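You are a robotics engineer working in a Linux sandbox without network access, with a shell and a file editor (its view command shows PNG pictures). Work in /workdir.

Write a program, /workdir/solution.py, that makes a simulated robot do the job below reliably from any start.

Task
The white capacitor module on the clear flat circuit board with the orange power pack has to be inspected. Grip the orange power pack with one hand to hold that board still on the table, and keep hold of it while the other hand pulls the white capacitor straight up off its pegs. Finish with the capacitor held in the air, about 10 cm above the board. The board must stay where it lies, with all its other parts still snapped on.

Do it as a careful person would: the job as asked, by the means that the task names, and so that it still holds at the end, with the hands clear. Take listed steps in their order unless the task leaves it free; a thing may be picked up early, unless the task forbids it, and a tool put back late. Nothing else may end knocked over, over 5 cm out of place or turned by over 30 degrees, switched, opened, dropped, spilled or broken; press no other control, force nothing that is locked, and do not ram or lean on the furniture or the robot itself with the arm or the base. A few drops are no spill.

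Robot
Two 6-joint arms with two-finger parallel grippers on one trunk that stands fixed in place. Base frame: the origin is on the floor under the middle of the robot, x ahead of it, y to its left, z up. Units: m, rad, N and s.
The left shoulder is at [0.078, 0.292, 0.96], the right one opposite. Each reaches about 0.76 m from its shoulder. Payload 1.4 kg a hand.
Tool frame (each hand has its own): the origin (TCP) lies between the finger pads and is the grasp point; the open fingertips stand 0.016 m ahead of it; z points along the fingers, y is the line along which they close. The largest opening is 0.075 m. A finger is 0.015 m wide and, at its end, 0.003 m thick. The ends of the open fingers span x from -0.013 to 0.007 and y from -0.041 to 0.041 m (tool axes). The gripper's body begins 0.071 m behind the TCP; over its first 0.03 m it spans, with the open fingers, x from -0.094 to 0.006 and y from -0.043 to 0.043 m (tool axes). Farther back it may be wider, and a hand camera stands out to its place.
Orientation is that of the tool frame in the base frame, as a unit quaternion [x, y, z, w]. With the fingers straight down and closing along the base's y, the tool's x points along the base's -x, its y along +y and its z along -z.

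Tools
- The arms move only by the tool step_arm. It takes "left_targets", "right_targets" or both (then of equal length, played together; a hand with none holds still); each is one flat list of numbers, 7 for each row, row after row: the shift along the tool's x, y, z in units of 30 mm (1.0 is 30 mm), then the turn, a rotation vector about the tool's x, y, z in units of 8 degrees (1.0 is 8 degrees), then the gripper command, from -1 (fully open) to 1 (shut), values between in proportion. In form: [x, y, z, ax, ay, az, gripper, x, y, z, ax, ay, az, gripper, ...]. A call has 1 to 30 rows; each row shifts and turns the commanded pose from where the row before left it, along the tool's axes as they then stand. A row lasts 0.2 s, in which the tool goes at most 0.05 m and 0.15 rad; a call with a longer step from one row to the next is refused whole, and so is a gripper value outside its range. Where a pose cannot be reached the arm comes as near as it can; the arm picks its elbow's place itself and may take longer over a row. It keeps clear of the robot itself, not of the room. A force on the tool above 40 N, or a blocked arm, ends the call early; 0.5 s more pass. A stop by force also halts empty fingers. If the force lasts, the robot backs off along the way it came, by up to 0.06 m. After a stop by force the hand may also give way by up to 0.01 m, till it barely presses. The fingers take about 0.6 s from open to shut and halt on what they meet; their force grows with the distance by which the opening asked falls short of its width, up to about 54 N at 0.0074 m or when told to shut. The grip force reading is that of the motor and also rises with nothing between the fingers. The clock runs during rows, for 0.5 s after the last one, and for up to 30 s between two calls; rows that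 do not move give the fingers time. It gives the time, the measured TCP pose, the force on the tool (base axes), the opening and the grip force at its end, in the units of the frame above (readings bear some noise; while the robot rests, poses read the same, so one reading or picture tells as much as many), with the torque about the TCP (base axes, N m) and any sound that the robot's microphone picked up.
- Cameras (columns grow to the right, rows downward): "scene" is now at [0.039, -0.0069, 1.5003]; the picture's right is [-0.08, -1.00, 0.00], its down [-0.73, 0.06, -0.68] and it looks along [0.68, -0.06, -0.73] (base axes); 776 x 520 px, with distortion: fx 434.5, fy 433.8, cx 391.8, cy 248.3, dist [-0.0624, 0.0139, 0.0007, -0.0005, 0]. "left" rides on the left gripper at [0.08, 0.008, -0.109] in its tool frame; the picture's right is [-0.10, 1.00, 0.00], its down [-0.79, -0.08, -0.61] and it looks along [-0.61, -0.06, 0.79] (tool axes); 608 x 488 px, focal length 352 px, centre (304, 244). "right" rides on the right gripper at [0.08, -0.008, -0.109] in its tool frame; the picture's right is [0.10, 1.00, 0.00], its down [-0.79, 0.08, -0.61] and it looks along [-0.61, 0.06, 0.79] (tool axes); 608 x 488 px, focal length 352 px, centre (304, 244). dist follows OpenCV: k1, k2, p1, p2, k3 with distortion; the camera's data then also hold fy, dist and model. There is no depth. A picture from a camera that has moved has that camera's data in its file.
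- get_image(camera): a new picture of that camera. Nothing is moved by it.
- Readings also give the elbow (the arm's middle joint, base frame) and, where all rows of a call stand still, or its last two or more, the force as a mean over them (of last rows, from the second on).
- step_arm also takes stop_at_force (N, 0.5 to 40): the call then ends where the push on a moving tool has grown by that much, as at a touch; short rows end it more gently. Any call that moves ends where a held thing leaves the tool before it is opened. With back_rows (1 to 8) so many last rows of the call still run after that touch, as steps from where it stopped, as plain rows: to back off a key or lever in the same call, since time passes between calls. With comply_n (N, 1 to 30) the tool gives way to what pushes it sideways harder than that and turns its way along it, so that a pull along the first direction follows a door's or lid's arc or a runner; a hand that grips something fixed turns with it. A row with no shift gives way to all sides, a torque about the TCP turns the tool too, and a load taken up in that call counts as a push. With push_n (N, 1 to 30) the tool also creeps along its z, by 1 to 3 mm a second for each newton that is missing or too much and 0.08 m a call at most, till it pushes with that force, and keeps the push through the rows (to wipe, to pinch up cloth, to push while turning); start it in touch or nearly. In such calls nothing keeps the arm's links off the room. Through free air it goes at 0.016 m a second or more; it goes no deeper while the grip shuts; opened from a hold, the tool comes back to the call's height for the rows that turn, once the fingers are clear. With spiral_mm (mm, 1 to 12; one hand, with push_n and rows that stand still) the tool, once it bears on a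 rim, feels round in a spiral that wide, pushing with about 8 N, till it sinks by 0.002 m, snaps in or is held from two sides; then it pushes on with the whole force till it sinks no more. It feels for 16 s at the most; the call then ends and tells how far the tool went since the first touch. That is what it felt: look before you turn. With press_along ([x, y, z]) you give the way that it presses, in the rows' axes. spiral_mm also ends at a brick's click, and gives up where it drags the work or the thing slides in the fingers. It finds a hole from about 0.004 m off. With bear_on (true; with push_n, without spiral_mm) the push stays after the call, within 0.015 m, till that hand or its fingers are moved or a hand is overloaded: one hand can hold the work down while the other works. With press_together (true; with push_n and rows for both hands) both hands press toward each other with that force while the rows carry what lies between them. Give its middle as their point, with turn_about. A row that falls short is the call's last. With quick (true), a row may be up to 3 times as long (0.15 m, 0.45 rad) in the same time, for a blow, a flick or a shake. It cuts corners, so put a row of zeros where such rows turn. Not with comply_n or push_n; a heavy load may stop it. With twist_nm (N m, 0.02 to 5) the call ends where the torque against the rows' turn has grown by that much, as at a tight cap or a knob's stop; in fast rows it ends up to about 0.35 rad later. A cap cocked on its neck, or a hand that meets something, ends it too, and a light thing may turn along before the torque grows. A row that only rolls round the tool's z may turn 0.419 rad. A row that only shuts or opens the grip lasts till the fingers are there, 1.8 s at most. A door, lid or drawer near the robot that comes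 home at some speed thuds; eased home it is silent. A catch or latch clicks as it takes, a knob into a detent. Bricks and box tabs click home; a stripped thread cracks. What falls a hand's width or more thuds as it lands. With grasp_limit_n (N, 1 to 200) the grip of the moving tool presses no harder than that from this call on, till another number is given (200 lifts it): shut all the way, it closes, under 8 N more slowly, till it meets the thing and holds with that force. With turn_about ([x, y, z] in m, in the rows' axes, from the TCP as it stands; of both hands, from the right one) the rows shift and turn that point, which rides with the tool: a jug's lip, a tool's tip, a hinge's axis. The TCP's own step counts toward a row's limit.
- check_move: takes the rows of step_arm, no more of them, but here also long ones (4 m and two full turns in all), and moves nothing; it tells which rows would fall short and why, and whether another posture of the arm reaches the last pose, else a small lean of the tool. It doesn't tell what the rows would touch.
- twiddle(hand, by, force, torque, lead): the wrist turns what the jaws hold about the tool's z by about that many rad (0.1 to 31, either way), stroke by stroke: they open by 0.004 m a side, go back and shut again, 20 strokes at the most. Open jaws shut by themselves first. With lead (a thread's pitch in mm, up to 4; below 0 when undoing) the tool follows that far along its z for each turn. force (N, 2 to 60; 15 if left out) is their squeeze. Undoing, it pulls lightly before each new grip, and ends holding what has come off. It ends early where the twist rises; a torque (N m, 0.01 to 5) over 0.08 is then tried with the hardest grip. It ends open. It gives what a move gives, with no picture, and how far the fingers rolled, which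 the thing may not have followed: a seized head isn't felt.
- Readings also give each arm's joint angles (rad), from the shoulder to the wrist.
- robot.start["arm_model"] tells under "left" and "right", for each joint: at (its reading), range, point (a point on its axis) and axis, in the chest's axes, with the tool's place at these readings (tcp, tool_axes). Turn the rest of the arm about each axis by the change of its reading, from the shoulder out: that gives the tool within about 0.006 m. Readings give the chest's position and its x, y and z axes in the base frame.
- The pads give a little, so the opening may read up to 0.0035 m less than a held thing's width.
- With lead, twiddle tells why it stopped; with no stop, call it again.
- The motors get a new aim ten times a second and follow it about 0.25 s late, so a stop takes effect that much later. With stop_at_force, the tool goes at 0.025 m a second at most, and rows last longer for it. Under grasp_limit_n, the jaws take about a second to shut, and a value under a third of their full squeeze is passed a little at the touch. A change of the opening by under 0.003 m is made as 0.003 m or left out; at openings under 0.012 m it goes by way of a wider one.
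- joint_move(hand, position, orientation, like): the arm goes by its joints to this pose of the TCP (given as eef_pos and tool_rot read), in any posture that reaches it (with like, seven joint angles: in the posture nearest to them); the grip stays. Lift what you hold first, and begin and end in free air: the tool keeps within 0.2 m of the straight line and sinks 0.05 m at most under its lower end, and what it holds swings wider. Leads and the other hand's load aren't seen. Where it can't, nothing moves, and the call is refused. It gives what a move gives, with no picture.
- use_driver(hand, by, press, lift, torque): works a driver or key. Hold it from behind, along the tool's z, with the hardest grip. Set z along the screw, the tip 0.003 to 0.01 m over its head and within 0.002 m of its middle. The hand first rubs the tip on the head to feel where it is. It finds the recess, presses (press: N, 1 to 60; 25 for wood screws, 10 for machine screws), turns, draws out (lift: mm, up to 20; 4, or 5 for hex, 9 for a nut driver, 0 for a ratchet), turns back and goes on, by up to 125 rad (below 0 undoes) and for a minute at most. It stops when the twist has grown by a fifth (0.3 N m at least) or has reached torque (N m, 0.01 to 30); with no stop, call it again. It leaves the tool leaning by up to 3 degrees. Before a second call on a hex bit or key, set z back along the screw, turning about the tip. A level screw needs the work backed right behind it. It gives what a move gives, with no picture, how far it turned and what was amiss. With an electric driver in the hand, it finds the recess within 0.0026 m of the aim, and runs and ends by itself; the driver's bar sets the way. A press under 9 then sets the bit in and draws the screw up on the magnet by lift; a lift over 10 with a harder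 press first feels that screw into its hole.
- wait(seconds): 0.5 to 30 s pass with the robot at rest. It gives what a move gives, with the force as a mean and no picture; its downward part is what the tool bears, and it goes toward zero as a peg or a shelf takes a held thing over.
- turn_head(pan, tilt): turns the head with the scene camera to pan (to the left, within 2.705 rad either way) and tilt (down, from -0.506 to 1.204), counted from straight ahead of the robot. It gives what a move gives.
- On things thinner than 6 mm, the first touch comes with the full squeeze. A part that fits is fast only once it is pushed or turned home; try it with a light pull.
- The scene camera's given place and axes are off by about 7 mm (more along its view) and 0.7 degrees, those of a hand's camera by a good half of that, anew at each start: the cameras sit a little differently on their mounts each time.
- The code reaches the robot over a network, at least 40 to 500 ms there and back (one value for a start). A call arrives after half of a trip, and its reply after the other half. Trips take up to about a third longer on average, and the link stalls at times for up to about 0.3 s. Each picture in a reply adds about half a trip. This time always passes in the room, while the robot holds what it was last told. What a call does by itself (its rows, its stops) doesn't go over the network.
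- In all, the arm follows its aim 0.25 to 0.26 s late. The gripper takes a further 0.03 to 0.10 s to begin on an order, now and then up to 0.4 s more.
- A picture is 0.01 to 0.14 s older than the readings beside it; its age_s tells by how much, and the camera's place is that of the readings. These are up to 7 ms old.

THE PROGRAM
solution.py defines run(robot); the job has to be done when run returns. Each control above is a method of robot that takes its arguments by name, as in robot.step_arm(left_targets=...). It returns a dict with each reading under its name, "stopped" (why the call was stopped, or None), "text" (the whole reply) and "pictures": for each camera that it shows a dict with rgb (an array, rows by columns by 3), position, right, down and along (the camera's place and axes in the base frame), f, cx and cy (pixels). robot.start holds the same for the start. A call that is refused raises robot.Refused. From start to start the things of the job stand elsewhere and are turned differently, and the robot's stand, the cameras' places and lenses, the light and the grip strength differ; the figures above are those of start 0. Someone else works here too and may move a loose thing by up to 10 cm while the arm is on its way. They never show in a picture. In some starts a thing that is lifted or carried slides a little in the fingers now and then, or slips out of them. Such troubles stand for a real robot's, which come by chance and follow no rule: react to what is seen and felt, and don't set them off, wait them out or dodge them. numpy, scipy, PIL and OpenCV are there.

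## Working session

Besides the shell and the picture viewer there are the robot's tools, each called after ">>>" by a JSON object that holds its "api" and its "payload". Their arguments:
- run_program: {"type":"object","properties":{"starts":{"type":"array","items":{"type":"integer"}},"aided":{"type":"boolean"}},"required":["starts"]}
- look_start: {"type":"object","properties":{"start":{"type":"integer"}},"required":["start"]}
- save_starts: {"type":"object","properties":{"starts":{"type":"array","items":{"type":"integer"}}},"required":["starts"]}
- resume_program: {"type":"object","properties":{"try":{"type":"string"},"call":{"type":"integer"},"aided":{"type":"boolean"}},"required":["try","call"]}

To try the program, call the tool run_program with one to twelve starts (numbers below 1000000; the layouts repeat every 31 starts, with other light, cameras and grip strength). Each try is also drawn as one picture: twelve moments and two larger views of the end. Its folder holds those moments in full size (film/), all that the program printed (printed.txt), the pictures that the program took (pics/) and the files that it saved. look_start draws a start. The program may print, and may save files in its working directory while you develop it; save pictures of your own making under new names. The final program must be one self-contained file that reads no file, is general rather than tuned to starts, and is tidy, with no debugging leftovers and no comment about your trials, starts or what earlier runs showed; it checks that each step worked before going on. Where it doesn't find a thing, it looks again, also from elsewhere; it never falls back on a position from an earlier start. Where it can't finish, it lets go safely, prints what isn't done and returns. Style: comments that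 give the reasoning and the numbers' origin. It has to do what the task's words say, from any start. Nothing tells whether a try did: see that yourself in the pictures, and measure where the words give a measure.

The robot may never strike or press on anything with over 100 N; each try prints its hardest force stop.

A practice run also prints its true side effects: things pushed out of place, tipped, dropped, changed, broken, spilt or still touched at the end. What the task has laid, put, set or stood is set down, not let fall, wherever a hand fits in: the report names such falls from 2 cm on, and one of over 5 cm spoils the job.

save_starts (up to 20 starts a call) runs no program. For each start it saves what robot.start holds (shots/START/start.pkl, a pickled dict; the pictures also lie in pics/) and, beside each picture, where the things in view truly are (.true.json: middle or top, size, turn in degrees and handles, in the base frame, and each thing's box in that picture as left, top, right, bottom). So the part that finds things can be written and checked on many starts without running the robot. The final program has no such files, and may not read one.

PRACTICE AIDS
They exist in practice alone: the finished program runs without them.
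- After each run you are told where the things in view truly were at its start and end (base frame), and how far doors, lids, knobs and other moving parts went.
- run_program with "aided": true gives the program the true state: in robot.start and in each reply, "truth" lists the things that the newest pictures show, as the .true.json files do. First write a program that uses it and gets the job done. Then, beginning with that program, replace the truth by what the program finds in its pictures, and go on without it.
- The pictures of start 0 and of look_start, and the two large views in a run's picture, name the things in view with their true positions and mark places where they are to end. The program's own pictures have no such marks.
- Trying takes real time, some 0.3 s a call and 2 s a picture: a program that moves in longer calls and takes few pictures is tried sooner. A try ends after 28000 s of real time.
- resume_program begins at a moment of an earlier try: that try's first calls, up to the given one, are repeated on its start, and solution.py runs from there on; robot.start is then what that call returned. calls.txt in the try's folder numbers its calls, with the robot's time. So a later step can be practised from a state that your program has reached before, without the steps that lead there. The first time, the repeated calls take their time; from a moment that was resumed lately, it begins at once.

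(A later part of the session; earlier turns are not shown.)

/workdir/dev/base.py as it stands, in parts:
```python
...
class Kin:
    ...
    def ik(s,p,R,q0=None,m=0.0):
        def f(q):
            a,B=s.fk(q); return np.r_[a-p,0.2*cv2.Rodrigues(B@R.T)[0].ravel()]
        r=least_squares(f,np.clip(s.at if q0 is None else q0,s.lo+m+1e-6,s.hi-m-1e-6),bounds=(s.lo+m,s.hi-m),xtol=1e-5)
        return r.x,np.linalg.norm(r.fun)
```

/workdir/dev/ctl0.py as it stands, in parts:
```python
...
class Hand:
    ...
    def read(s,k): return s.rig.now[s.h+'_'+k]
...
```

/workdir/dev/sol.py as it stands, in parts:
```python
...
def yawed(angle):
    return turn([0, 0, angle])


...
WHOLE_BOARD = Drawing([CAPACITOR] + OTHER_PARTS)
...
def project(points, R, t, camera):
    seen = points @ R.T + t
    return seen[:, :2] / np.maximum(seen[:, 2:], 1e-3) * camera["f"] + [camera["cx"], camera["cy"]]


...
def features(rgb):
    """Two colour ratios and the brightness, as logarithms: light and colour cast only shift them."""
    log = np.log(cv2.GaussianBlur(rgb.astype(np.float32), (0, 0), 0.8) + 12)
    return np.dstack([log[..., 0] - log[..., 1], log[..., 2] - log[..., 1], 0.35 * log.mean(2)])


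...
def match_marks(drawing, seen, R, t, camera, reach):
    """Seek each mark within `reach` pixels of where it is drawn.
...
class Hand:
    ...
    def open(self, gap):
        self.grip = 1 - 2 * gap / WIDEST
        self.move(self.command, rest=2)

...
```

>>> {"api": "run_program", "payload": {"starts": [1,22,35], "aided": true}}

```text
start 1: the program ran to its end; ended at 50 s after 31 calls; force stops 0; side effects: none; picture: runs/008_start1/film.png
truly, at the start (base frame, m): power pack middle [0.508, -0.016, 0.816], turned 20.0 degrees; capacitor module middle [0.506, 0.192, 0.81], turned 20.0 degrees; tapped resistor middle [0.509, 0.104, 0.81], turned 20.0 degrees; jack plug middle [0.491, 0.0, 0.835], turned 20.0 degrees; short link middle [0.523, 0.064, 0.817], turned 20.0 degrees; upper medium link middle [0.552, 0.149, 0.817], turned 20.0 degrees; lead middle [0.488, -0.035, 0.843]; short link middle [0.548, 0.118, 0.81], turned 20.0 degrees; short link middle [0.556, 0.18, 0.81], turned 20.0 degrees; circuit board middle [0.54, 0.1, 0.804], turned 20.0 degrees; lower medium link middle [0.528, 0.051, 0.81], turned 20.0 degrees; short link middle [0.524, 0.02, 0.81], turned 20.0 degrees; tapped resistor middle [0.588, 0.132, 0.81], turned 20.0 degrees; short link middle [0.602, 0.093, 0.817], turned 20.0 degrees; main switch middle [0.554, -0.029, 0.824], slid to 0.0 (shut 0.0, open 0.006); tapped resistor middle [0.59, 0.044, 0.81], turned 20.0 degrees
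truly, at the end (base frame, m): power pack middle [0.509, -0.016, 0.816], turned 20.0 degrees; capacitor module middle [0.511, 0.192, 0.913], turned 20.0 degrees; lead middle [0.488, -0.035, 0.843]; jack plug middle [0.491, 0.0, 0.835], turned 20.0 degrees; main switch middle [0.554, -0.029, 0.824], slid to 0.0 (shut 0.0, open 0.006); short link middle [0.525, 0.02, 0.81], turned 20.0 degrees; slide switch module middle [0.557, -0.028, 0.817], turned 20.0 degrees; upper medium link middle [0.552, 0.149, 0.817], turned 20.0 degrees; short link middle [0.556, 0.18, 0.81], turned 20.0 degrees; lower medium link middle [0.528, 0.051, 0.81], turned 20.0 degrees; short link middle [0.523, 0.064, 0.817], turned 20.0 degrees; short link middle [0.549, 0.118, 0.81], turned 20.0 degrees; tapped resistor middle [0.509, 0.104, 0.81], turned 20.0 degrees; short link middle [0.595, 0.031, 0.817], turned 20.0 degrees; tapped resistor middle [0.588, 0.133, 0.81], turned 20.0 degrees; tapped resistor middle [0.59, 0.044, 0.81], turned 20.0 degrees
truly, parts that move: main switch slides from 0 (shut) to 6 (open) mm: 0 at the start, 0 to 0 on the way, 0 at the end
]
   20 L look True [(13, 0.62)] cal True tip [-2.6 98.  30.4] o [543.9  98.7 801.9] yaw 21.3 sag [-0.9  3.   0. ]
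21 L tip [-2.8 97.9  6.2] lag [ 2.7 -0.4  7.6] F [-0.1 -0.4  1.5] gap 35.9 0.0  t 31.7
       [('capac', [0.507, 0.192, 0.81], 20.0, 0), ('circu', [0.54, 0.1, 0.804], 20.0, 0), ('power', [0.509, -0.016, 0.816], 20.0, 0)]
   !! 22 ['heard: pop']
22 L tip [-3.4 97.2  5. ] lag [ 2.4 -1.2  6.4] F [-3.   0.   1.8] gap 21.8 9.7  t 35.1
       [('capac', [0.507, 0.192, 0.81], 20.0, 0), ('circu', [0.54, 0.1, 0.804], 20.0, 0), ('power', [0.509, -0.016, 0.816], 20.0, 0)]
23 L tip [-3.4 97.3  5. ] lag [ 2.4 -1.1  6.4] F [-2.4  0.   1.1] gap 21.5 17.2  t 36.5
       [('capac', [0.507, 0.192, 0.81], 20.0, 0), ('circu', [0.54, 0.1, 0.804], 20.0, 0), ('power', [0.509, -0.016, 0.816], 20.0, 0)]
24 L tip [-3.3 97.5  5. ] lag [ 2.4 -0.9  6.4] F [-2.5  1.   2.5] gap 21.1 55.3  t 37.9
       [('capac', [0.507, 0.192, 0.81], 20.0, 0), ('circu', [0.54, 0.1, 0.804], 20.0, 0), ('power', [0.509, -0.016, 0.816], 20.0, 0)]
25 L tip [ -9.4 102.3  15.4] lag [ -4.4   1.2 -10.2] F [-0.1  0.2 -3. ] gap 21.1 55.0  t 40.5
       [('capac', [0.499, 0.194, 0.82], 20.0, 2), ('circu', [0.54, 0.1, 0.804], 20.0, 0), ('power', [0.509, -0.016, 0.816], 20.0, 0)]
   26 L look True [(14, 0.74)] cal True tip [-10.1 102.6  14.6] o [544.4  98.6 802.8] yaw 21.2 sag [-1.2  3.3  0. ]
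27 L tip [ -0.8  95.6 108.1] lag [-1.4  0.4 -7. ] F [ 2.5 -0.5 -1.1] gap 21.1 55.3  t 43.4
       [('capac', [0.51, 0.193, 0.913], 20.0, 1), ('circu', [0.54, 0.1, 0.804], 20.0, 0), ('power', [0.509, -0.016, 0.816], 20.0, 0)]
   28 L look True [(23, 0.79)] cal True tip [  0.7  96.7 107.9] o [543.3  97.1 803. ] yaw 21.0 sag [-0.7  3.   0. ]
29 R tip [-82.1 -89.4  14.3] lag [2.2 0.  5.2] F [-3.8 -2.   1.2] gap 52.9 9.2  t 45.5
       [('capac', [0.511, 0.193, 0.913], 20.0, 1), ('circu', [0.54, 0.1, 0.804], 20.0, 0), ('power', [0.509, -0.016, 0.816], 20.0, 0)]
30 R tip [-82.8 -88.5  13.7] lag [1.3 0.6 4.6] F [1.2 2.  1.6] gap 63.6 0.0  t 46.7
       [('capac', [0.511, 0.193, 0.913], 20.0, 1), ('circu', [0.54, 0.1, 0.804], 20.0, 0), ('power', [0.509, -0.016, 0.816], 20.0, 0)]
   !! 31 ["right hand out of reach, approached as far as the arm can: row 11 (row 11: the arm can't take that pose from this posture; short by 0.004 m and 0.0 rad)"]
31 R tip [-81.7 -89.1 100.5] lag [0. 0. 0.] F [-1.   0.2  0.2] gap 63.6 0.0 STOP t 49.5
       [('capac', [0.511, 0.192, 0.913], 20.0, 1), ('power', [0.509, -0.016, 0.816], 20.0, 0)]

start 22: the program ran to its end; ended at 57 s after 32 calls; force stops 0; side effects: none; picture: runs/008_start22/film.png
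truly, at the start (base frame, m): power pack middle [0.558, -0.066, 0.816], turned 20.0 degrees; capacitor module middle [0.556, 0.142, 0.81], turned 20.0 degrees; tapped resistor middle [0.559, 0.054, 0.81], turned 20.0 degrees; jack plug middle [0.541, -0.05, 0.835], turned 20.0 degrees; short link middle [0.573, 0.014, 0.817], turned 20.0 degrees; upper medium link middle [0.602, 0.099, 0.817], turned 20.0 degrees; short link middle [0.606, 0.13, 0.81], turned 20.0 degrees; short link middle [0.598, 0.068, 0.81], turned 20.0 degrees; lead middle [0.538, -0.085, 0.843]; circuit board middle [0.59, 0.05, 0.804], turned 20.0 degrees; lower medium link middle [0.578, 0.001, 0.81], turned 20.0 degrees; short link middle [0.574, -0.03, 0.81], turned 20.0 degrees; tapped resistor middle [0.638, 0.082, 0.81], turned 20.0 degrees; short link middle [0.652, 0.043, 0.817], turned 20.0 degrees; main switch middle [0.604, -0.079, 0.824], slid to 0.0 (shut 0.0, open 0.006); tapped resistor middle [0.64, -0.006, 0.81], turned 20.0 degrees
truly, at the end (base frame, m): power pack middle [0.559, -0.066, 0.816], turned 20.0 degrees; capacitor module middle [0.557, 0.142, 0.911], turned 20.0 degrees; lead middle [0.539, -0.085, 0.843]; jack plug middle [0.542, -0.05, 0.835], turned 20.0 degrees; main switch middle [0.605, -0.079, 0.824], slid to 0.0 (shut 0.0, open 0.006); short link middle [0.575, -0.03, 0.81], turned 20.0 degrees; slide switch module middle [0.608, -0.078, 0.817], turned 20.0 degrees; lower medium link middle [0.579, 0.001, 0.81], turned 20.0 degrees; short link middle [0.574, 0.014, 0.817], turned 20.0 degrees; upper medium link middle [0.602, 0.099, 0.817], turned 20.0 degrees; short link middle [0.606, 0.13, 0.81], turned 20.0 degrees; short link middle [0.646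, -0.019, 0.817], turned 20.0 degrees; tapped resistor middle [0.641, -0.006, 0.81], turned 20.0 degrees; short link middle [0.599, 0.068, 0.81], turned 20.0 degrees; tapped resistor middle [0.559, 0.054, 0.81], turned 20.0 degrees; fuse module middle [0.66, -0.059, 0.81], turned 20.0 degrees
truly, parts that move: main switch slides from 0 (shut) to 6 (open) mm: 0 at the start, 0 to 0 on the way, 0 at the end
 20.0, 0), ('circu', [0.59, 0.05, 0.804], 20.0, 0), ('power', [0.559, -0.067, 0.816], 20.0, 0)]
22 L tip [-2.3 98.3  6.1] lag [ 3.1 -1.1  9.9] F [-1.6 -0.4  1. ] gap 22.1 3.8  t 40.2
       [('capac', [0.557, 0.142, 0.81], 20.0, 0), ('circu', [0.59, 0.05, 0.804], 20.0, 0), ('power', [0.559, -0.066, 0.816], 20.0, 0)]
23 L tip [-2.3 98.2  6.1] lag [ 3.1 -1.2  9.9] F [-0.1  0.   1.5] gap 21.6 15.5  t 41.6
       [('capac', [0.557, 0.142, 0.81], 20.0, 0), ('circu', [0.59, 0.05, 0.804], 20.0, 0), ('power', [0.559, -0.066, 0.816], 20.0, 0)]
24 L tip [-2.5 97.7  6.2] lag [ 3.1 -1.7 10. ] F [-2.4  0.5  2.6] gap 21.3 51.8  t 43.1
       [('capac', [0.557, 0.142, 0.81], 20.0, 0), ('circu', [0.59, 0.05, 0.804], 20.0, 0), ('power', [0.559, -0.066, 0.816], 20.0, 0)]
   !! 25 ['heard: pop']
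25 L tip [ -8.7 102.6  12.9] lag [ -3.7   0.6 -10.2] F [-2.4  1.3 -1.7] gap 21.3 52.9  t 45.8
       [('capac', [0.549, 0.145, 0.816], 20.0, 2), ('circu', [0.59, 0.05, 0.804], 20.0, 0), ('power', [0.559, -0.066, 0.816], 20.0, 0)]
   26 L look True [(12, 0.63)] cal True tip [ -8.8 103.4  11.6] o [591.9  51.3 798.7] yaw 19.4 sag [-0.6 -0.9  0. ]
27 L tip [  0.2  96.4 112.6] lag [-0.9  0.3 -3.8] F [ 3.2 -0.1 -0.4] gap 21.3 52.6  t 49.0
       [('capac', [0.56, 0.141, 0.917], 20.0, 1), ('circu', [0.591, 0.05, 0.804], 20.0, 0), ('power', [0.559, -0.066, 0.816], 20.0, 0)]
28 L tip [ -2.4  98.5 106.2] lag [-1.   1.2 -3.7] F [ 6.2 -1.9  0.5] gap 21.3 52.6  t 50.5
       [('capac', [0.557, 0.142, 0.911], 20.0, 0), ('circu', [0.591, 0.05, 0.804], 20.0, 0), ('power', [0.559, -0.066, 0.816], 20.0, 0)]
   29 L look True [(22, 0.96)] cal True tip [ -1.9  98.  106.2] o [591.3  51.7 798.7] yaw 19.3 sag [-0.3 -1.5  0. ]
30 R tip [-80.4 -89.3  16. ] lag [1.3 1.7 3.4] F [-7.  -2.7  0. ] gap 51.5 9.8  t 52.8
       [('capac', [0.557, 0.142, 0.911], 20.0, 0), ('circu', [0.591, 0.05, 0.804], 20.0, 0), ('power', [0.559, -0.066, 0.816], 20.0, 0)]
31 R tip [-80.5 -89.5  15.9] lag [1.2 1.5 3.3] F [-2.9 -1.4 -0.1] gap 63.6 0.1  t 54.3
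       [('capac', [0.557, 0.142, 0.911], 20.0, 0), ('circu', [0.591, 0.05, 0.804], 20.0, 0), ('power', [0.559, -0.066, 0.816], 20.0, 0)]
   !! 32 ["right hand out of reach, approached as far as the arm can: row 8 (row 8: the arm can't take that pose from this posture; short by 0.008 m and 0.0 rad)"]
32 R tip [-90.8 -90.7  64.5] lag [0. 0. 0.] F [ 3.8  1.4 -1.6] gap 63.6 0.1 STOP t 56.6
       [('capac', [0.557, 0.142, 0.911], 20.0, 0), ('power', [0.559, -0.066, 0.816], 20.0, 0)]

start 35: the program ran to its end; ended at 48 s after 31 calls; force stops 0; side effects: none; picture: runs/008_start35/film.png
truly, at the start (base frame, m): power pack middle [0.508, -0.116, 0.816], turned 20.0 degrees; capacitor module middle [0.506, 0.092, 0.81], turned 20.0 degrees; tapped resistor middle [0.509, 0.004, 0.81], turned 20.0 degrees; short link middle [0.556, 0.08, 0.81], turned 20.0 degrees; upper medium link middle [0.552, 0.049, 0.817], turned 20.0 degrees; short link middle [0.548, 0.018, 0.81], turned 20.0 degrees; short link middle [0.523, -0.036, 0.817], turned 20.0 degrees; circuit board middle [0.54, 0.0, 0.804], turned 20.0 degrees; jack plug middle [0.491, -0.1, 0.835], turned 20.0 degrees; lower medium link middle [0.528, -0.049, 0.81], turned 20.0 degrees; tapped resistor middle [0.588, 0.032, 0.81], turned 20.0 degrees; short link middle [0.524, -0.08, 0.81], turned 20.0 degrees; lead middle [0.488, -0.135, 0.843]; short link middle [0.602, -0.007, 0.817], turned 20.0 degrees; tapped resistor middle [0.59, -0.056, 0.81], turned 20.0 degrees; short link middle [0.595, -0.069, 0.817], turned 20.0 degrees
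truly, at the end (base frame, m): power pack middle [0.509, -0.116, 0.816], turned 20.0 degrees; capacitor module middle [0.507, 0.094, 0.907], turned 20.0 degrees; lead middle [0.488, -0.135, 0.843]; jack plug middle [0.491, -0.1, 0.835], turned 20.0 degrees; main switch middle [0.554, -0.129, 0.824], slid to 0.0 (shut 0.0, open 0.006); short link middle [0.525, -0.08, 0.81], turned 20.0 degrees; upper medium link middle [0.552, 0.049, 0.817], turned 20.0 degrees; slide switch module middle [0.557, -0.128, 0.817], turned 20.0 degrees; short link middle [0.556, 0.08, 0.81], turned 20.0 degrees; short link middle [0.524, -0.036, 0.817], turned 20.0 degrees; lower medium link middle [0.528, -0.049, 0.81], turned 20.0 degrees; short link middle [0.549, 0.018, 0.81], turned 20.0 degrees; tapped resistor middle [0.509, 0.004, 0.81], turned 20.0 degrees; short link middle [0.595, -0.069, 0.817], turned 20.0 degrees; tapped resistor middle [0.588, 0.033, 0.81], turned 20.0 degrees; circuit board middle [0.54, 0.0, 0.804], turned 20.0 degrees
truly, parts that move: main switch slides from 0 (shut) to 6 (open) mm: 0 at the start, 0 to 0 on the way, 0 at the end
[2.  5.8 0. ]
20 L tip [-2.5 97.5  6.2] lag [ 1.3 -2.3  6.5] F [ 2.3 -1.8  1.3] gap 36.0 0.1  t 28.7
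       [('capac', [0.506, 0.092, 0.81], 20.0, 0), ('circu', [0.54, 0.0, 0.804], 20.0, 0), ('power', [0.509, -0.116, 0.816], 20.0, 0)]
   !! 21 ['heard: pop']
21 L tip [-2.8 98.3  5.5] lag [ 0.8 -1.7  5.8] F [-1.6  0.6  0.8] gap 21.8 8.9  t 32.0
       [('capac', [0.507, 0.092, 0.81], 20.0, 0), ('circu', [0.54, 0.0, 0.804], 20.0, 0), ('power', [0.509, -0.116, 0.816], 20.0, 0)]
22 L tip [-3.2 97.4  5.5] lag [ 0.7 -2.7  5.8] F [ 1.9 -1.5  1.4] gap 21.5 17.9  t 33.4
       [('capac', [0.507, 0.092, 0.81], 20.0, 0), ('circu', [0.54, 0.0, 0.804], 20.0, 0), ('power', [0.509, -0.116, 0.816], 20.0, 0)]
23 L tip [-2.9 97.8  5.5] lag [ 0.9 -2.2  5.8] F [ 1.9 -1.1  2.3] gap 21.1 48.4  t 34.8
       [('capac', [0.507, 0.092, 0.81], 20.0, 0), ('circu', [0.54, 0.0, 0.804], 20.0, 0), ('power', [0.509, -0.116, 0.816], 20.0, 0)]
24 L tip [ -6.5 102.1  16. ] lag [ -3.6   0.3 -10.7] F [-1.  -0.2 -1.7] gap 21.1 48.1  t 37.4
       [('capac', [0.501, 0.095, 0.82], 20.0, 2), ('circu', [0.54, 0.0, 0.804], 20.0, 0), ('power', [0.509, -0.116, 0.816], 20.0, 0)]
   25 L look True [(13, 0.68)] cal True tip [ -7.  102.4  15.4] o [544.9 -10.4 805.6] yaw 21.4 sag [1.6 6.  0. ]
26 L tip [  0.2  95.3 117.9] lag [-0.2 -0.7  1.8] F [ 0.4  0.4 -0.2] gap 21.1 48.9  t 40.4
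       [('capac', [0.511, 0.092, 0.922], 20.0, 1), ('circu', [0.54, 0.0, 0.804], 20.0, 0), ('power', [0.509, -0.116, 0.816], 20.0, 0)]
27 L tip [ -2.7  97.9 104.4] lag [-0.  -0.5  0.6] F [ 9.1 -4.1  2.4] gap 21.1 47.9  t 41.4
       [('capac', [0.508, 0.094, 0.908], 20.0, 1), ('circu', [0.54, 0.0, 0.804], 20.0, 0), ('power', [0.509, -0.116, 0.816], 20.0, 0)]
   28 L look True [(24, 0.83)] cal True tip [ -1.3  99.5 102.8] o [543.9 -12.5 807.2] yaw 21.1 sag [2.  5.7 0. ]
29 R tip [-82.5 -89.7  14. ] lag [3.3 0.5 6.9] F [-0.8 -1.   2. ] gap 52.8 13.0  t 43.5
       [('capac', [0.507, 0.094, 0.907], 20.0, 1), ('circu', [0.54, 0.0, 0.804], 20.0, 0), ('power', [0.509, -0.116, 0.816], 20.0, 0)]
30 R tip [-82.5 -89.6  13.9] lag [3.3 0.5 6.8] F [-1.6 -1.4  1. ] gap 63.7 0.1  t 44.9
       [('capac', [0.507, 0.094, 0.907], 20.0, 1), ('circu', [0.54, 0.0, 0.804], 20.0, 0), ('power', [0.509, -0.116, 0.816], 20.0, 0)]
31 R tip [-83.3 -89.8 103.7] lag [-0.6 -0.4 -6.3] F [-3.5 -1.6 -2.9] gap 63.7 0.1  t 47.6
       [('capac', [0.507, 0.094, 0.907], 20.0, 1), ('circu', [0.54, 0.0, 0.804], 20.0, 0), ('power', [0.509, -0.116, 0.816], 20.0, 0)]
```

```bash
cd /workdir; for s in 22 35; do grep -v "^       \[" runs/008_start$s/printed.txt | cut -c1-200 | head -32; done
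cat > /tmp/a.py <<'E'
import sys; sys.path.insert(0,'dev')
from base import *
for run in ('008_start1','008_start22','008_start35'):
    log=pickle.load(open(f'runs/{run}/log.pkl','rb'))
    K=Kin(log[0],'left'); print(run); prev=None
    for i,r in enumerate(log):
        if 'cmd_left' in r:
            q=np.array(r['left_joint angles'])[K.use]
            qc,e=K.ik(*r['cmd_left'],q); qm,_=K.ik(np.array(r['left_eef_pos']),Rot.from_quat(r['left_tool_rot']).as_matrix(),q)
            print(i,'q',q,'moved',np.round((q-prev)*1e3) if prev is not None else '','cmd-q',np.round((qc-qm)*1e3),r['left_eef_pos'][2]); prev=q
E
python3 /tmp/a.py
```

```text
   lean right 24
   lean left 28
2 R tip [-98.4 -90.1 102.8] lag [-0.  -1.3  3.3] F [6.5 3.9 3.8] gap 75.0 0.1  t 8.8
2 L tip [-21.6  98.1  93.1] lag [-2.5 -0.7  2.6] F [ 1.7 -0.8  1. ] gap 75.0 0.0  t 8.8
   3 R look True [(0, 0.0), (42, 0.91), (42, 0.91), (0, 0.0)] cal True tip [-77.9 -82.6 128.2] o [590.2  44.5 786.6] yaw 20.3 sag [ 3. -4. -0.]
   4 L look True [(0, 0.0), (24, 0.92), (0, 0.0), (11, 0.23)] cal True tip [ -7.5  96.4 106.9] o [591.4  53.6 798.1] yaw 19.2 sag [-0.4 -1.5  0. ]
   lean right 22
   lean left 26
5 R tip [-81.7 -87.7  51.9] lag [0.8 1.6 1.9] F [-8.  -3.6 -2.3] gap 75.0 0.0  t 14.1
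   6 R look True [(30, 0.64)] cal True tip [-85.4 -85.4  47.1] o [594.5  43.5 791.4] yaw 20.3 sag [ 2.5 -3.5 -0. ]
7 R tip [-86.1 -85.3  44.9] lag [ 0.2  1.5 -0.3] F [-0.2 -0.1 -0.2] gap 64.1 0.0  t 16.1
8 R tip [-87.5 -88.6  25.3] lag [-4.1  0.4 -3. ] F [-5.3 -2.5 -0.7] gap 64.1 0.1  t 17.2
   9 R look True [(17, 0.37), (18, 0.39), (16, 0.35), (0, 0.0)] cal True tip [-91.  -89.1  22.9] o [597.1  45.1 793.8] yaw 20.4 sag [ 2.1 -2.7 -0. ]
10 R tip [-79.8 -89.3  19.4] lag [-1.2  1.2  1.9] F [-8.7 -4.  -1.4] gap 64.1 0.0  t 20.5
11 R tip [-81.2 -89.6  15.8] lag [0.6 1.2 3.2] F [-8.  -3.9  0.2] gap 64.1 0.1  t 21.8
12 R tip [-81.4 -89.7  15.7] lag [0.5 1.  3.1] F [-1.5  0.2  1. ] gap 51.8 6.3  t 25.2
13 R tip [-81.5 -89.7  15.7] lag [0.4 1.  3.1] F [-1.   0.9  0.6] gap 51.5 10.0  t 26.7
14 R tip [-81.7 -89.6  15.3] lag [ 0.2  1.  12.7] F [-0.9  0.   4.8] gap 51.5 9.7  t 28.6
   15 L look True [(24, 0.92)] cal True tip [ -6.7  97.2 106.6] o [591.8  52.7 798.1] yaw 19.4 sag [-0.4 -1.4  0. ]
16 L tip [-3.3 96.2 57.7] lag [ 1.  -1.6  7.6] F [-10.3   3.   -1.4] gap 75.0 0.0  t 30.9
   17 L look True [(17, 0.81)] cal True tip [-3.  96.7 57.8] o [591.7  52.1 797.9] yaw 19.4 sag [-0.4 -1.1  0. ]
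18 L tip [-3.1 96.7 56.7] lag [ 1.  -1.5  6.5] F [0.3 0.  1.7] gap 36.1 0.0  t 33.0
19 L tip [-3.6 97.3 30.8] lag [ 1.5 -2.   9.3] F [-0.5 -0.5  2. ] gap 36.1 0.0  t 34.3
   20 L look True [(15, 0.71)] cal True tip [-3.5 97.3 31.4] o [591.6  52.1 797.3] yaw 19.4 sag [-0.4 -1.   0. ]
21 L tip [-3.4 98.5  6.1] lag [ 2.  -1.3  9.9] F [ 0.  -1.   1.6] gap 36.1 0.0  t 36.7
22 L tip [-2.3 98.3  6.1] lag [ 3.1 -1.1  9.9] F [-1.6 -0.4  1. ] gap 22.1 3.8  t 40.2
23 L tip [-2.3 98.2  6.1] lag [ 3.1 -1.2  9.9] F [-0.1  0.   1.5] gap 21.6 15.5  t 41.6
24 L tip [-2.5 97.7  6.2] lag [ 3.1 -1.7 10. ] F [-2.4  0.5  2.6] gap 21.3 51.8  t 43.1
   !! 25 ['heard: pop']
25 L tip [ -8.7 102.6  12.9] lag [ -3.7   0.6 -10.2] F [-2.4  1.3 -1.7] gap 21.3 52.9  t 45.8
   26 L look True [(12, 0.63)] cal True tip [ -8.8 103.4  11.6] o [591.9  51.3 798.7] yaw 19.4 sag [-0.6 -0.9  0. ]
27 L tip [  0.2  96.4 112.6] lag [-0.9  0.3 -3.8] F [ 3.2 -0.1 -0.4] gap 21.3 52.6  t 49.0
   lean right 14
   lean left 22
2 R tip [-98.9 -89.4 102. ] lag [-0.9 -0.8  2.5] F [-9.1 -4.2 -2.8] gap 74.9 0.1  t 7.6
2 L tip [-21.6  99.4  93. ] lag [-2.9  0.4  2.5] F [-6.9  5.3 -1.4] gap 74.9 0.1  t 7.6
   3 R look True [(39, 0.83)] cal True tip [-99.  -96.9  98.1] o [536.    5.8 800.3] yaw 22.0 sag [-0.5  2.5 -0. ]
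   4 L look True [(26, 0.9)] cal True tip [-18.3 108.5  84.7] o [543.4 -11.2 804.6] yaw 21.0 sag [2.2 5.3 0. ]
   lean right 14
   lean left 16
5 R tip [-81.1 -89.9  55.1] lag [ 1.9 -0.3  5.1] F [6.5 2.4 0.9] gap 74.9 0.0  t 10.0
   6 R look True [(32, 0.68)] cal True tip [-82.6 -89.7  54.1] o [537.8   5.9 801.3] yaw 21.8 sag [-0.8  2.7 -0. ]
7 R tip [-83.7 -89.1  53. ] lag [ 0.7 -0.1  4. ] F [-0.7 -1.7  0.3] gap 64.0 0.0  t 11.8
8 R tip [-80.7 -88.9  31.3] lag [2.8 0.8 7.3] F [ 0.8 -0.3  1.4] gap 64.0 0.1  t 12.9
   9 R look True [(23, 0.5), (23, 0.5), (24, 0.52), (24, 0.52)] cal True tip [-80.5 -89.   32.6] o [537.2   6.  800.1] yaw 22.0 sag [-0.9  2.7 -0. ]
10 R tip [-82.9 -89.1  13.8] lag [2.8 0.8 6.6] F [-0.9  0.3  0.9] gap 64.0 0.2  t 15.9
11 R tip [-82.8 -89.9  13.7] lag [3.2 0.2 6.5] F [-1.2 -0.3  2.3] gap 53.1 6.7  t 19.1
12 R tip [-82.8 -89.7  13.8] lag [3.1 0.4 6.6] F [0.7 0.4 3. ] gap 52.8 13.6  t 20.5
13 R tip [-82.7 -89.7  13.3] lag [ 3.1  0.4 16.1] F [3.9 1.4 7.1] gap 52.8 13.9  t 22.3
   14 L look True [(25, 0.86)] cal True tip [-17.8 108.1  85. ] o [543.5 -11.4 804.5] yaw 21.1 sag [2.3 5.4 0. ]
15 L tip [-4.2 96.6 55.3] lag [ 0.2 -1.4  5.3] F [-5.2  2.   1.3] gap 74.9 0.0  t 23.8
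   16 L look True [(21, 0.81)] cal True tip [-6.  95.6 54.6] o [545.2  -9.6 805.2] yaw 21.3 sag [2.3 5.2 0. ]
17 L tip [-6.2 95.1 54.6] lag [ 0.2 -1.9  5.3] F [-1.8  0.1  1.2] gap 36.0 0.0  t 25.5
18 L tip [-4.6 97.6 28.5] lag [-0.3 -2.4  5.8] F [-9.1  5.3 -0.5] gap 36.0 0.0  t 26.8
   19 L look True [(13, 0.62)] cal True tip [-3.7 97.8 28.7] o [544.2 -10.3 805. ] yaw 21.3 sag [2.  5.8 0. ]
20 L tip [-2.5 97.5  6.2] lag [ 1.3 -2.3  6.5] F [ 2.3 -1.8  1.3] gap 36.0 0.1  t 28.7
   !! 21 ['heard: pop']
21 L tip [-2.8 98.3  5.5] lag [ 0.8 -1.7  5.8] F [-1.6  0.6  0.8] gap 21.8 8.9  t 32.0
22 L tip [-3.2 97.4  5.5] lag [ 0.7 -2.7  5.8] F [ 1.9 -1.5  1.4] gap 21.5 17.9  t 33.4
23 L tip [-2.9 97.8  5.5] lag [ 0.9 -2.2  5.8] F [ 1.9 -1.1  2.3] gap 21.1 48.4  t 34.8
24 L tip [ -6.5 102.1  16. ] lag [ -3.6   0.3 -10.7] F [-1.  -0.2 -1.7] gap 21.1 48.1  t 37.4
   25 L look True [(13, 0.68)] cal True tip [ -7.  102.4  15.4] o [544.9 -10.4 805.6] yaw 21.4 sag [1.6 6.  0. ]
26 L tip [  0.2  95.3 117.9] lag [-0.2 -0.7  1.8] F [ 0.4  0.4 -0.2] gap 21.1 48.9  t 40.4
27 L tip [ -2.7  97.9 104.4] lag [-0.  -0.5  0.6] F [ 9.1 -4.1  2.4] gap 21.1 47.9  t 41.4
008_start1
2 q [0.288 0.623 1.253 1.012 1.749 0.599] moved  cmd-q [ -4.   8.  -3. -10.   4.   6.] 0.914
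16 q [0.253 0.686 1.304 0.895 1.744 0.602] moved [ -35.   63.   51. -117.   -5.    3.] cmd-q [ -4.  10.  11. -10.  -4.  -2.] 0.8761
18 q [0.253 0.684 1.314 0.887 1.745 0.602] moved [ 0. -2. 10. -8.  1.  0.] cmd-q [-4. 11. -1.  2. -7. -3.] 0.8738
19 q [0.248 0.716 1.36  0.819 1.735 0.602] moved [ -5.  32.  46. -68. -10.   0.] cmd-q [ -5.  15.   1.  -3. -12.  -8.] 0.8491
21 q [0.248 0.745 1.412 0.738 1.735 0.602] moved [  0.  29.  52. -81.   0.   0.] cmd-q [-1. 15.  4. -4. -6. -8.] 0.8249
22 q [0.25  0.747 1.412 0.735 1.733 0.599] moved [ 2.  2.  0. -3. -2. -3.] cmd-q [-2. 11.  7. -6. -4. -4.] 0.8237
23 q [0.248 0.747 1.412 0.737 1.733 0.599] moved [-2.  0.  0.  2.  0.  0.] cmd-q [-2. 11.  7. -5. -4. -4.] 0.8237
24 q [0.248 0.749 1.412 0.737 1.733 0.599] moved [0. 2. 0. 0. 0. 0.] cmd-q [-2. 11.  7. -5. -4. -4.] 0.8237
25 q [0.248 0.742 1.375 0.817 1.733 0.599] moved [  0.  -7. -37.  80.   0.   0.] cmd-q [ -1. -18.  -9.   1.  -3.  -3.] 0.8341
27 q [0.251 0.674 1.121 1.087 1.74  0.597] moved [   3.  -68. -254.  270.    7.   -2.] cmd-q [  1. -13.  -5.   1.   3.   1.] 0.9277
008_start22
2 q [0.361 0.775 0.998 0.986 1.876 0.644] moved  cmd-q [-1. 11. -8. -2.  6.  7.] 0.9217
16 q [0.353 0.852 1.051 0.892 1.861 0.637] moved [ -8.  77.  53. -94. -15.  -7.] cmd-q [ -6.  13.   3.  -3. -11.  -3.] 0.8725
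18 q [0.351 0.853 1.052 0.888 1.854 0.639] moved [-2.  1.  1. -4. -7.  2.] cmd-q [-3. 12.  2. -1. -4. -4.] 0.8714
19 q [0.351 0.869 1.124 0.801 1.854 0.639] moved [  0.  16.  72. -87.   0.   0.] cmd-q [-4. 19. -0. -1. -5. -6.] 0.8455
21 q [0.347 0.901 1.168 0.733 1.85  0.637] moved [ -4.  32.  44. -68.  -4.  -2.] cmd-q [-2. 20.  0. -4. -4. -9.] 0.8202
22 q [0.346 0.902 1.166 0.731 1.848 0.632] moved [-1.  1. -2. -2. -2. -5.] cmd-q [-1. 16.  7. -6. -2. -2.] 0.8202
23 q [0.347 0.902 1.166 0.731 1.85  0.632] moved [1. 0. 0. 0. 2. 0.] cmd-q [-1. 16.  8. -6. -3. -2.] 0.8202
24 q [0.347 0.904 1.166 0.731 1.85  0.632] moved [0. 2. 0. 0. 0. 0.] cmd-q [-1. 16.  8. -6. -1. -2.] 0.8203
25 q [0.347 0.904 1.127 0.806 1.85  0.632] moved [  0.   0. -39.  75.   0.   0.] cmd-q [ -2. -17.  -7.   2.  -1.  -1.] 0.8271
27 q [0.349 0.874 0.789 1.126 1.854 0.634] moved [   2.  -30. -338.  320.    4.    2.] cmd-q [ 1. -6. -2. -1.  3.  1.] 0.928
28 q [0.347 0.866 0.831 1.105 1.852 0.634] moved [ -2.  -8.  42. -21.  -2.   0.] cmd-q [ 4. -4. -6. -0.  7.  2.] 0.9217
008_start35
2 q [0.503 0.723 1.126 1.031 1.852 0.808] moved  cmd-q [ -1.  14. -14.   1.   4.   5.] 0.9062
15 q [0.473 0.775 1.159 0.909 1.787 0.81 ] moved [ -30.   52.   33. -122.  -65.    2.] cmd-q [-4.  7.  7. -7. -3.  5.] 0.8767
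17 q [0.473 0.775 1.159 0.909 1.785 0.815] moved [ 0.  0.  0.  0. -2.  5.] cmd-q [-4.  6. 10. -9. -1.  1.] 0.8767
18 q [0.466 0.799 1.218 0.831 1.782 0.815] moved [ -7.  24.  59. -78.  -3.   0.] cmd-q [-5. 15. -5.  2. -1.  1.] 0.8506
20 q [0.466 0.82  1.274 0.749 1.787 0.815] moved [  0.  21.  56. -82.   5.   0.] cmd-q [-2. 15. -2.  4.  4.  2.] 0.8281
21 q [0.464 0.824 1.271 0.75  1.787 0.817] moved [-2.  4. -3.  1.  0.  2.] cmd-q [-1. 13. -0. -0.  5.  1.] 0.8274
22 q [0.468 0.824 1.271 0.752 1.789 0.819] moved [4. 0. 0. 2. 2. 2.] cmd-q [-3. 12. -0.  1.  3. -1.] 0.8274
23 q [0.466 0.824 1.271 0.752 1.787 0.817] moved [-2.  0.  0.  0. -2. -2.] cmd-q [-2. 11.  2. -2.  5.  0.] 0.8274
24 q [0.466 0.819 1.232 0.824 1.787 0.817] moved [  0.  -5. -39.  72.   0.   0.] cmd-q [ -1. -14. -16.  13.   4.   2.] 0.8379
26 q [0.468 0.777 0.902 1.145 1.799 0.819] moved [   2.  -42. -330.  321.   12.    2.] cmd-q [-0.  2.  2. -2.  3.  0.] 0.9405
27 q [0.469 0.782 0.944 1.122 1.798 0.819] moved [  1.   5.  42. -23.  -1.   0.] cmd-q [ 1. -1.  4. -3.  5. -0.] 0.9269
```

```bash
cd /workdir; cat > dev/lg.py <<'E'
import sys,pickle; sys.path.insert(0,'/workdir/dev')
import sol
from sol import *
np.set_printoptions(precision=1, suppress=True, linewidth=200)
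def load(run):
    log=pickle.load(open(f'/workdir/runs/{run}/log.pkl','rb'))
    for r in log:
        for k,c in r.get('pictures',{}).items():
            if c['rgb'].ndim<3: c['rgb']=cv2.imdecode(c['rgb'],1)
    return log
def looks(log):
    for i,r in enumerate(log):
        if 'state' in r:
            side=r['args']['camera']; s=r['state']; cam=r['pictures'][side]
            p=np.array(r[side+'_eef_pos']); true=s['sag']@Rotation.from_quat(r[side+'_tool_rot']).as_matrix()
            yield i,side,cam,true@s['axes'],p+true@s['place'],s
E
cat > dev/t5.py <<'E'
from lg import *
ims=[]
for run,idx in (('008_start22',(6,9,20,26)),):
    for i,side,cam,axes,pos,s in looks(load(run)):
        if i not in idx: continue
        R,t=axes.T@yawed(s['yaw']),axes.T@(s['origin']-pos)
        found,n=match_marks(WHOLE_BOARD,features(cam['rgb']),R,t,cam,3)
        im=cv2.resize(cam['rgb'],None,fx=1.5,fy=1.5,interpolation=cv2.INTER_CUBIC)
        for p in project(WHOLE_BOARD.marks,R,t,cam): cv2.circle(im,tuple(int(x*1.5) for x in p),3,(255,0,0),1)
        off=np.linalg.norm(project(found[:,:3],R,t,cam)-found[:,3:5],axis=1)
        for f,o in zip(found,off): cv2.circle(im,(int(f[3]*1.5),int(f[4]*1.5)),6,(0,255,0) if o<1.2 else (255,255,0),1)
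        ims.append(im)
cv2.imwrite('/workdir/m.png',np.vstack([np.hstack(ims[:2]),np.hstack(ims[2:])])[...,::-1])
E
cd dev; python3 t5.py
```

```text
Traceback (most recent call last):
  File "/workdir/dev/t5.py", line 4, in <module>
    for i,side,cam,axes,pos,s in looks(load(run)):
                                 ~~~~~^^^^^^^^^^^
  File "/workdir/dev/lg.py", line 15, in looks
    p=np.array(r[side+'_eef_pos']); true=s['sag']@Rotation.from_quat(r[side+'_tool_rot']).as_matrix()
               ~^^^^^^^^^^^^^^^^^
KeyError: 'right_eef_pos'
```

View /workdir/m.png

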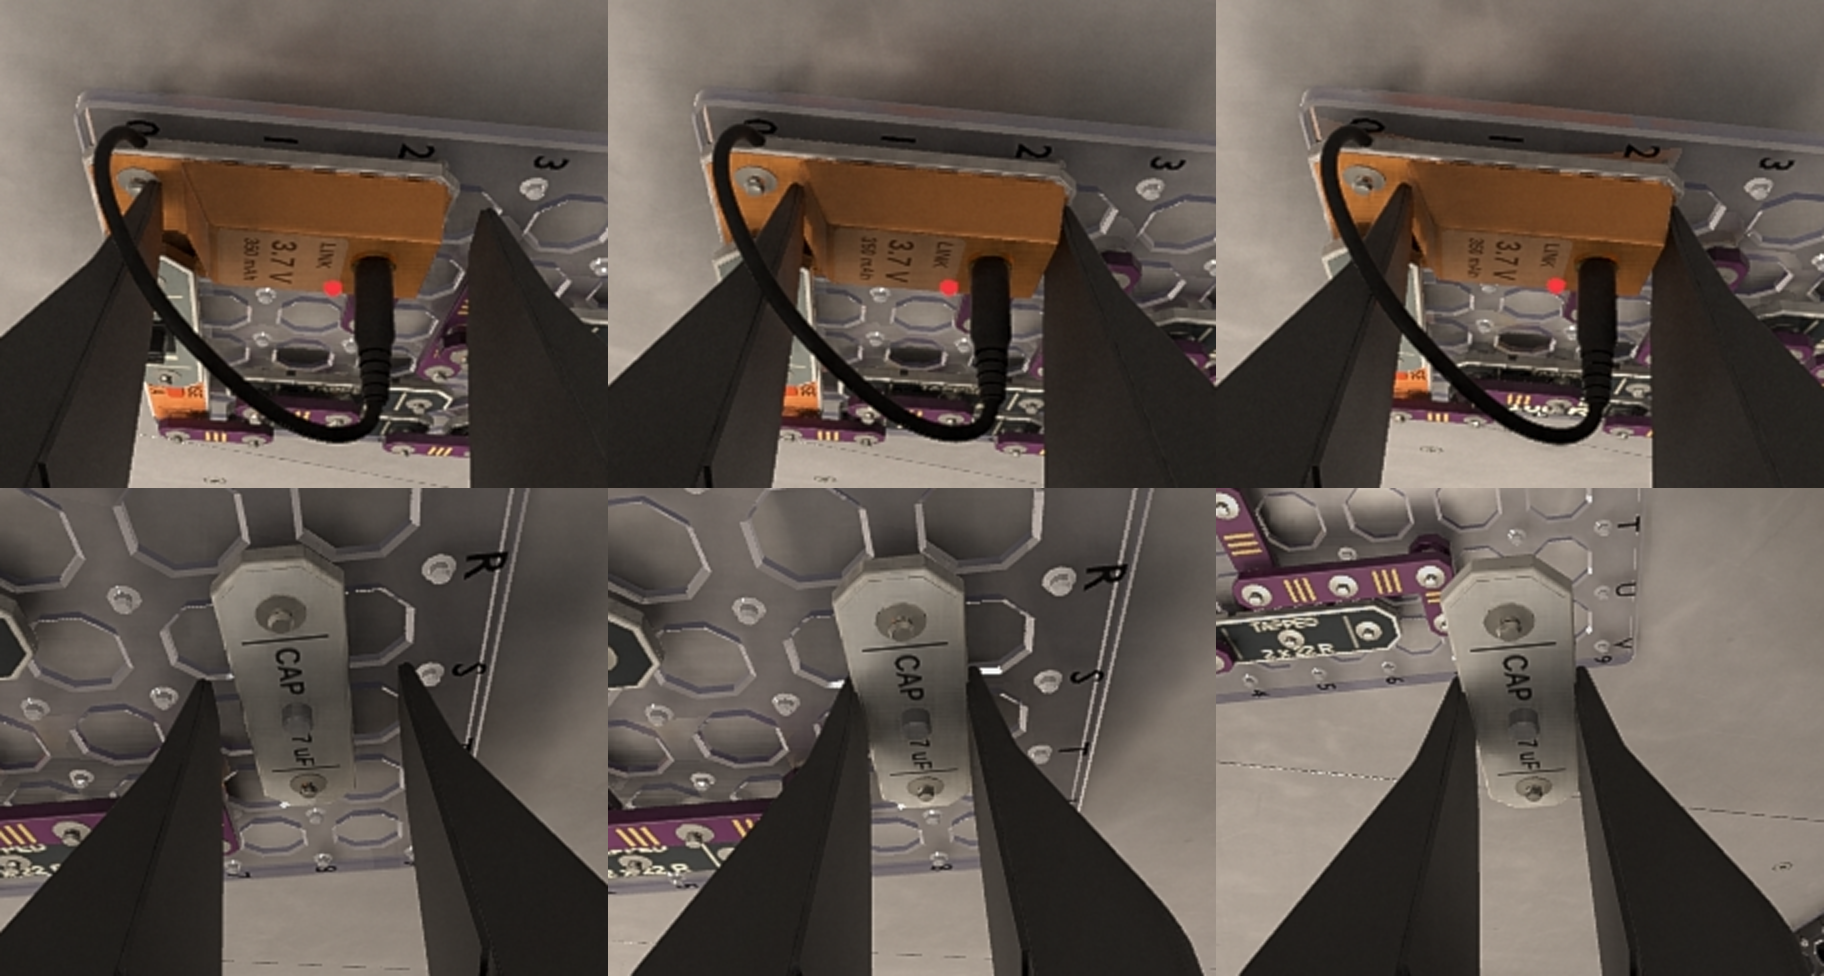

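```bash
cd /workdir/dev; python3 - <<'E'
import re
s=open('lg.py').read()
s=s.replace("""            p=np.array(r[side+'_eef_pos']); true=s['sag']@Rotation.from_quat(r[side+'_tool_rot']).as_matrix()
""","""            c0=log[0]['pictures'][side]; R0=Rotation.from_quat(log[0][side+'_tool_rot']).as_matrix(); nom=R0.T@(c0['position']-log[0][side+'_eef_pos'])
            Rm=np.c_[cam['right'],cam['down'],cam['along']]@s['axes'].T; p=cam['position']-Rm@nom; true=s['sag']@Rm
            last=[q for q in log[:i] if side+'_eef_pos' in q][-1]; s['creep']=p-last[side+'_eef_pos']
""")
open('lg.py','w').write(s)
E
python3 t5.py; python3 - <<'E'
from lg import *
for run in ('008_start1','008_start22','008_start35'):
    print([ (i,(s['creep']*1e3)) for i,side,cam,axes,pos,s in looks(load(run))])
print(load(run)[3].keys(), load(run)[3]['text'])
E
```

```text
[(3, array([-0.1,  0.4, -0.3])), (4, array([ 0.1, -0.2,  0.2])), (6, array([0.2, 0.5, 0.1])), (9, array([ 0.1,  0.6, -0.1])), (15, array([ 0.2, -0. , -0.1])), (17, array([ 0.3,  0.1, -0. ])), (20, array([ 0.1, -0.6,  0.2])), (26, array([ 0.3, -0. , -0.2])), (28, array([ 0.1,  0.2, -0. ]))]
[(3, array([0.1, 0.4, 1.5])), (4, array([ 0.2, -0.4, -0. ])), (6, array([1.4, 1.3, 3.3])), (9, array([-0.7,  0. ,  0. ])), (15, array([-0.1, -0.1,  0.1])), (17, array([-0.2,  0. , -0.3])), (20, array([-0.1, -0.3,  0.3])), (26, array([-0.3, -0.3,  0.1])), (29, array([-0. ,  0.3, -0.1]))]
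[(3, array([-0.6, -0.5,  0.1])), (4, array([-0. , -0.1,  0.1])), (6, array([-1.5, -0.6, -0.8])), (9, array([-0.8, -0.5,  0.2])), (14, array([-0., -0.,  0.])), (16, array([-0.3,  0. , -0. ])), (19, array([-0.3,  0.3, -1. ])), (25, array([-0.2,  0.2, -0. ])), (28, array([-0.3,  0.1, -1. ]))]
dict_keys(['stopped', 'text', 'taken', 'truth', 'pictures', 'name', 'args', 'state']) taken
```

View /workdir/m.png

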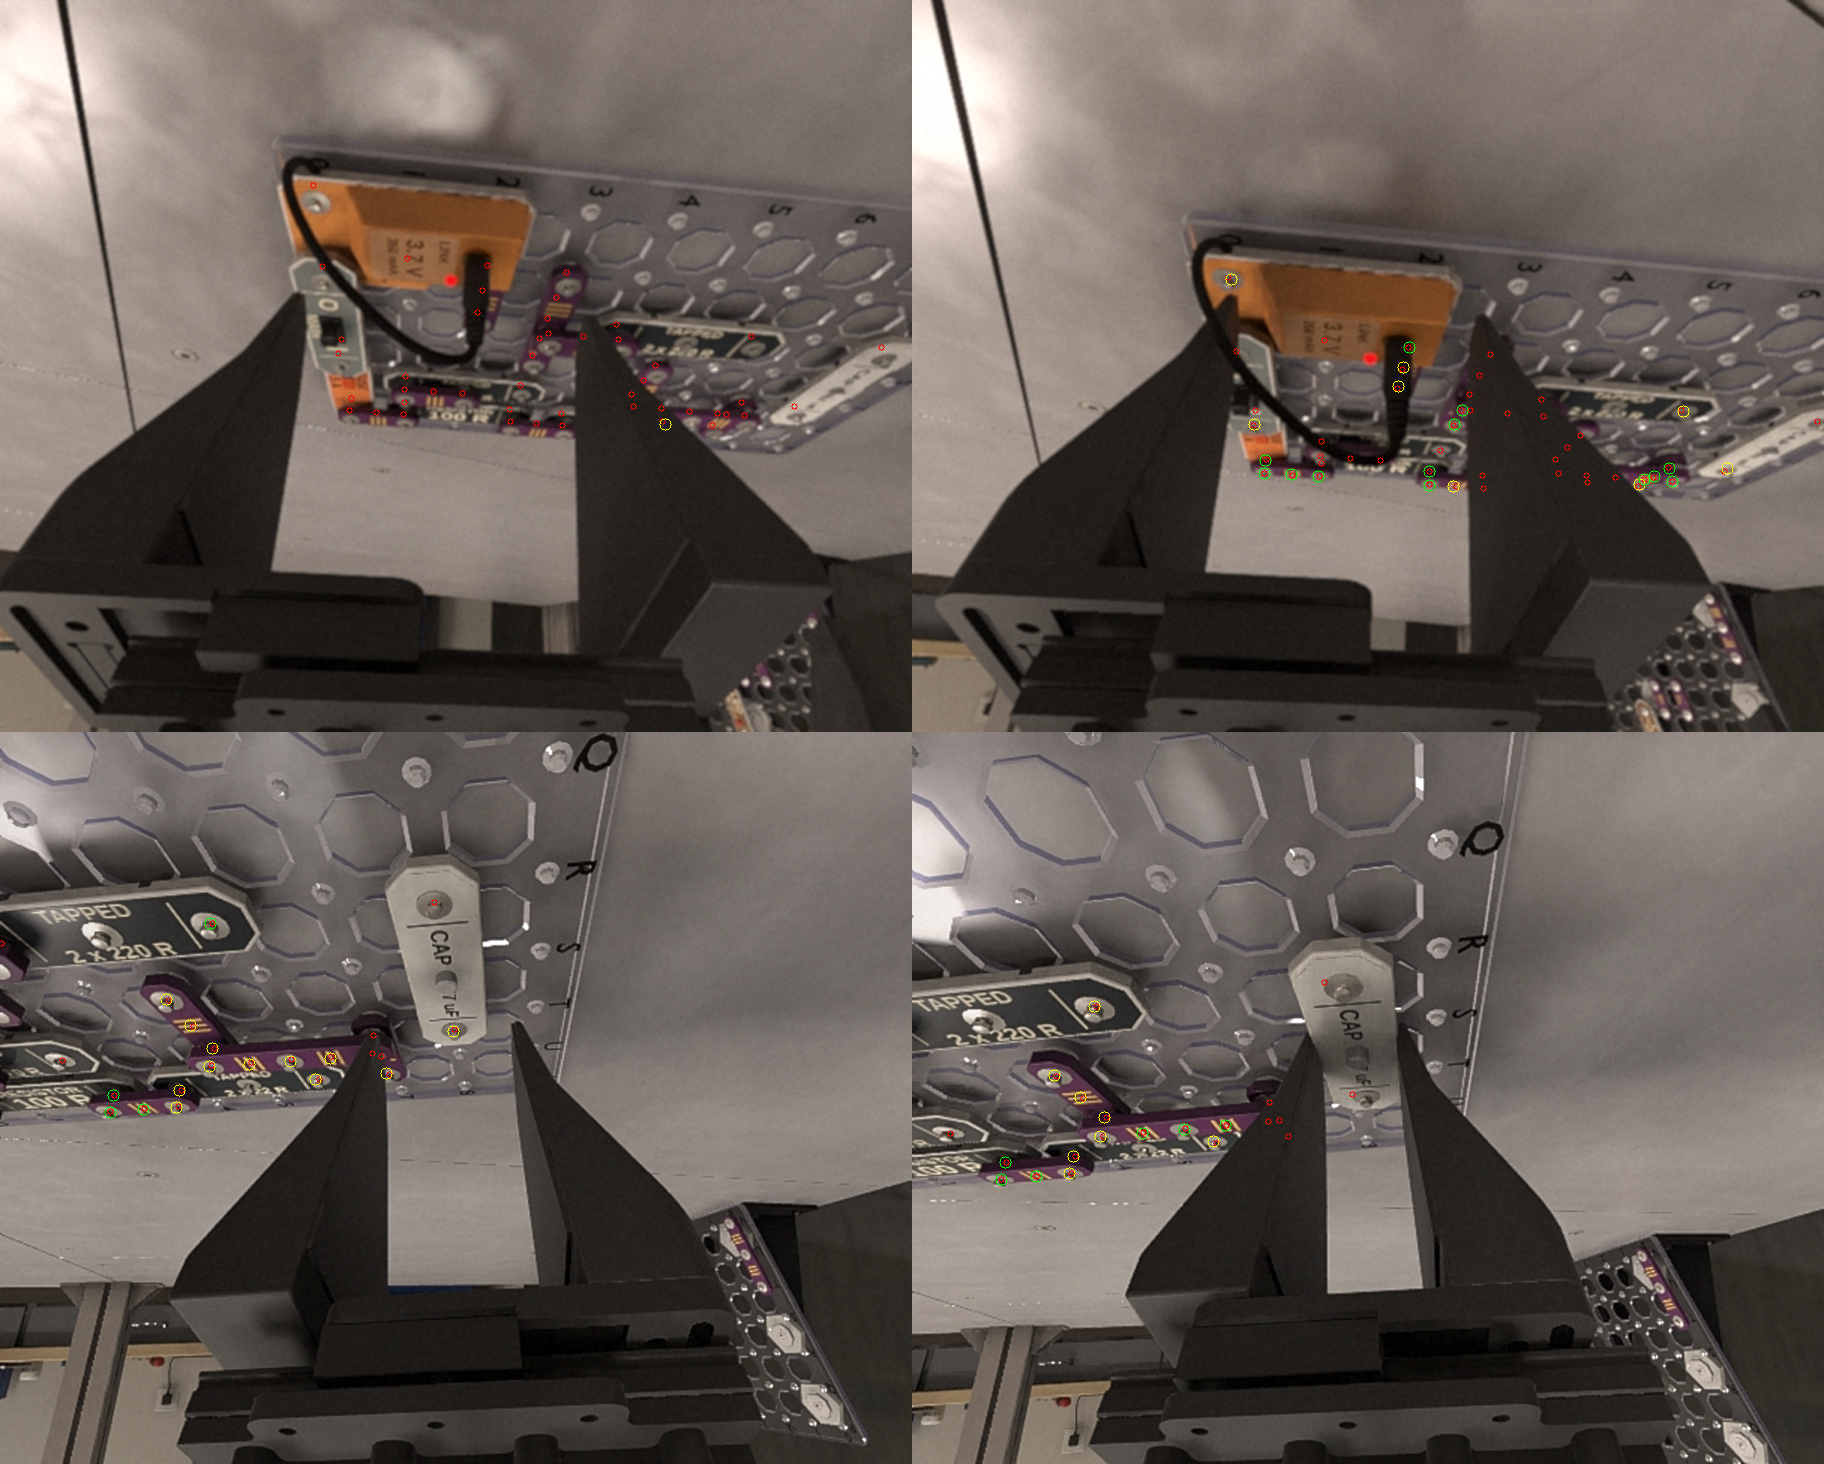

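```bash
cd /workdir; cat > solution.py <<'E'
import numpy as np
def run(robot):
    def do(g,n,**k):
        r=robot.step_arm(left_targets=[0,0,0,0,0,0,g]*n,**k)
        extra=[l for l in r['text'].split('\n') if 'heard' in l]
        print(k,r['left_eef_pos'],r['left_force'],r['left_finger_gap'],r['left_gripper_force'],extra,r['clock'])
    do(1-2*0.027/0.075,3)
    for f in (1,1,2,3,4,6,10,20,200): do(1,5,grasp_limit_n=f)
E
```

```text
(no output)
```

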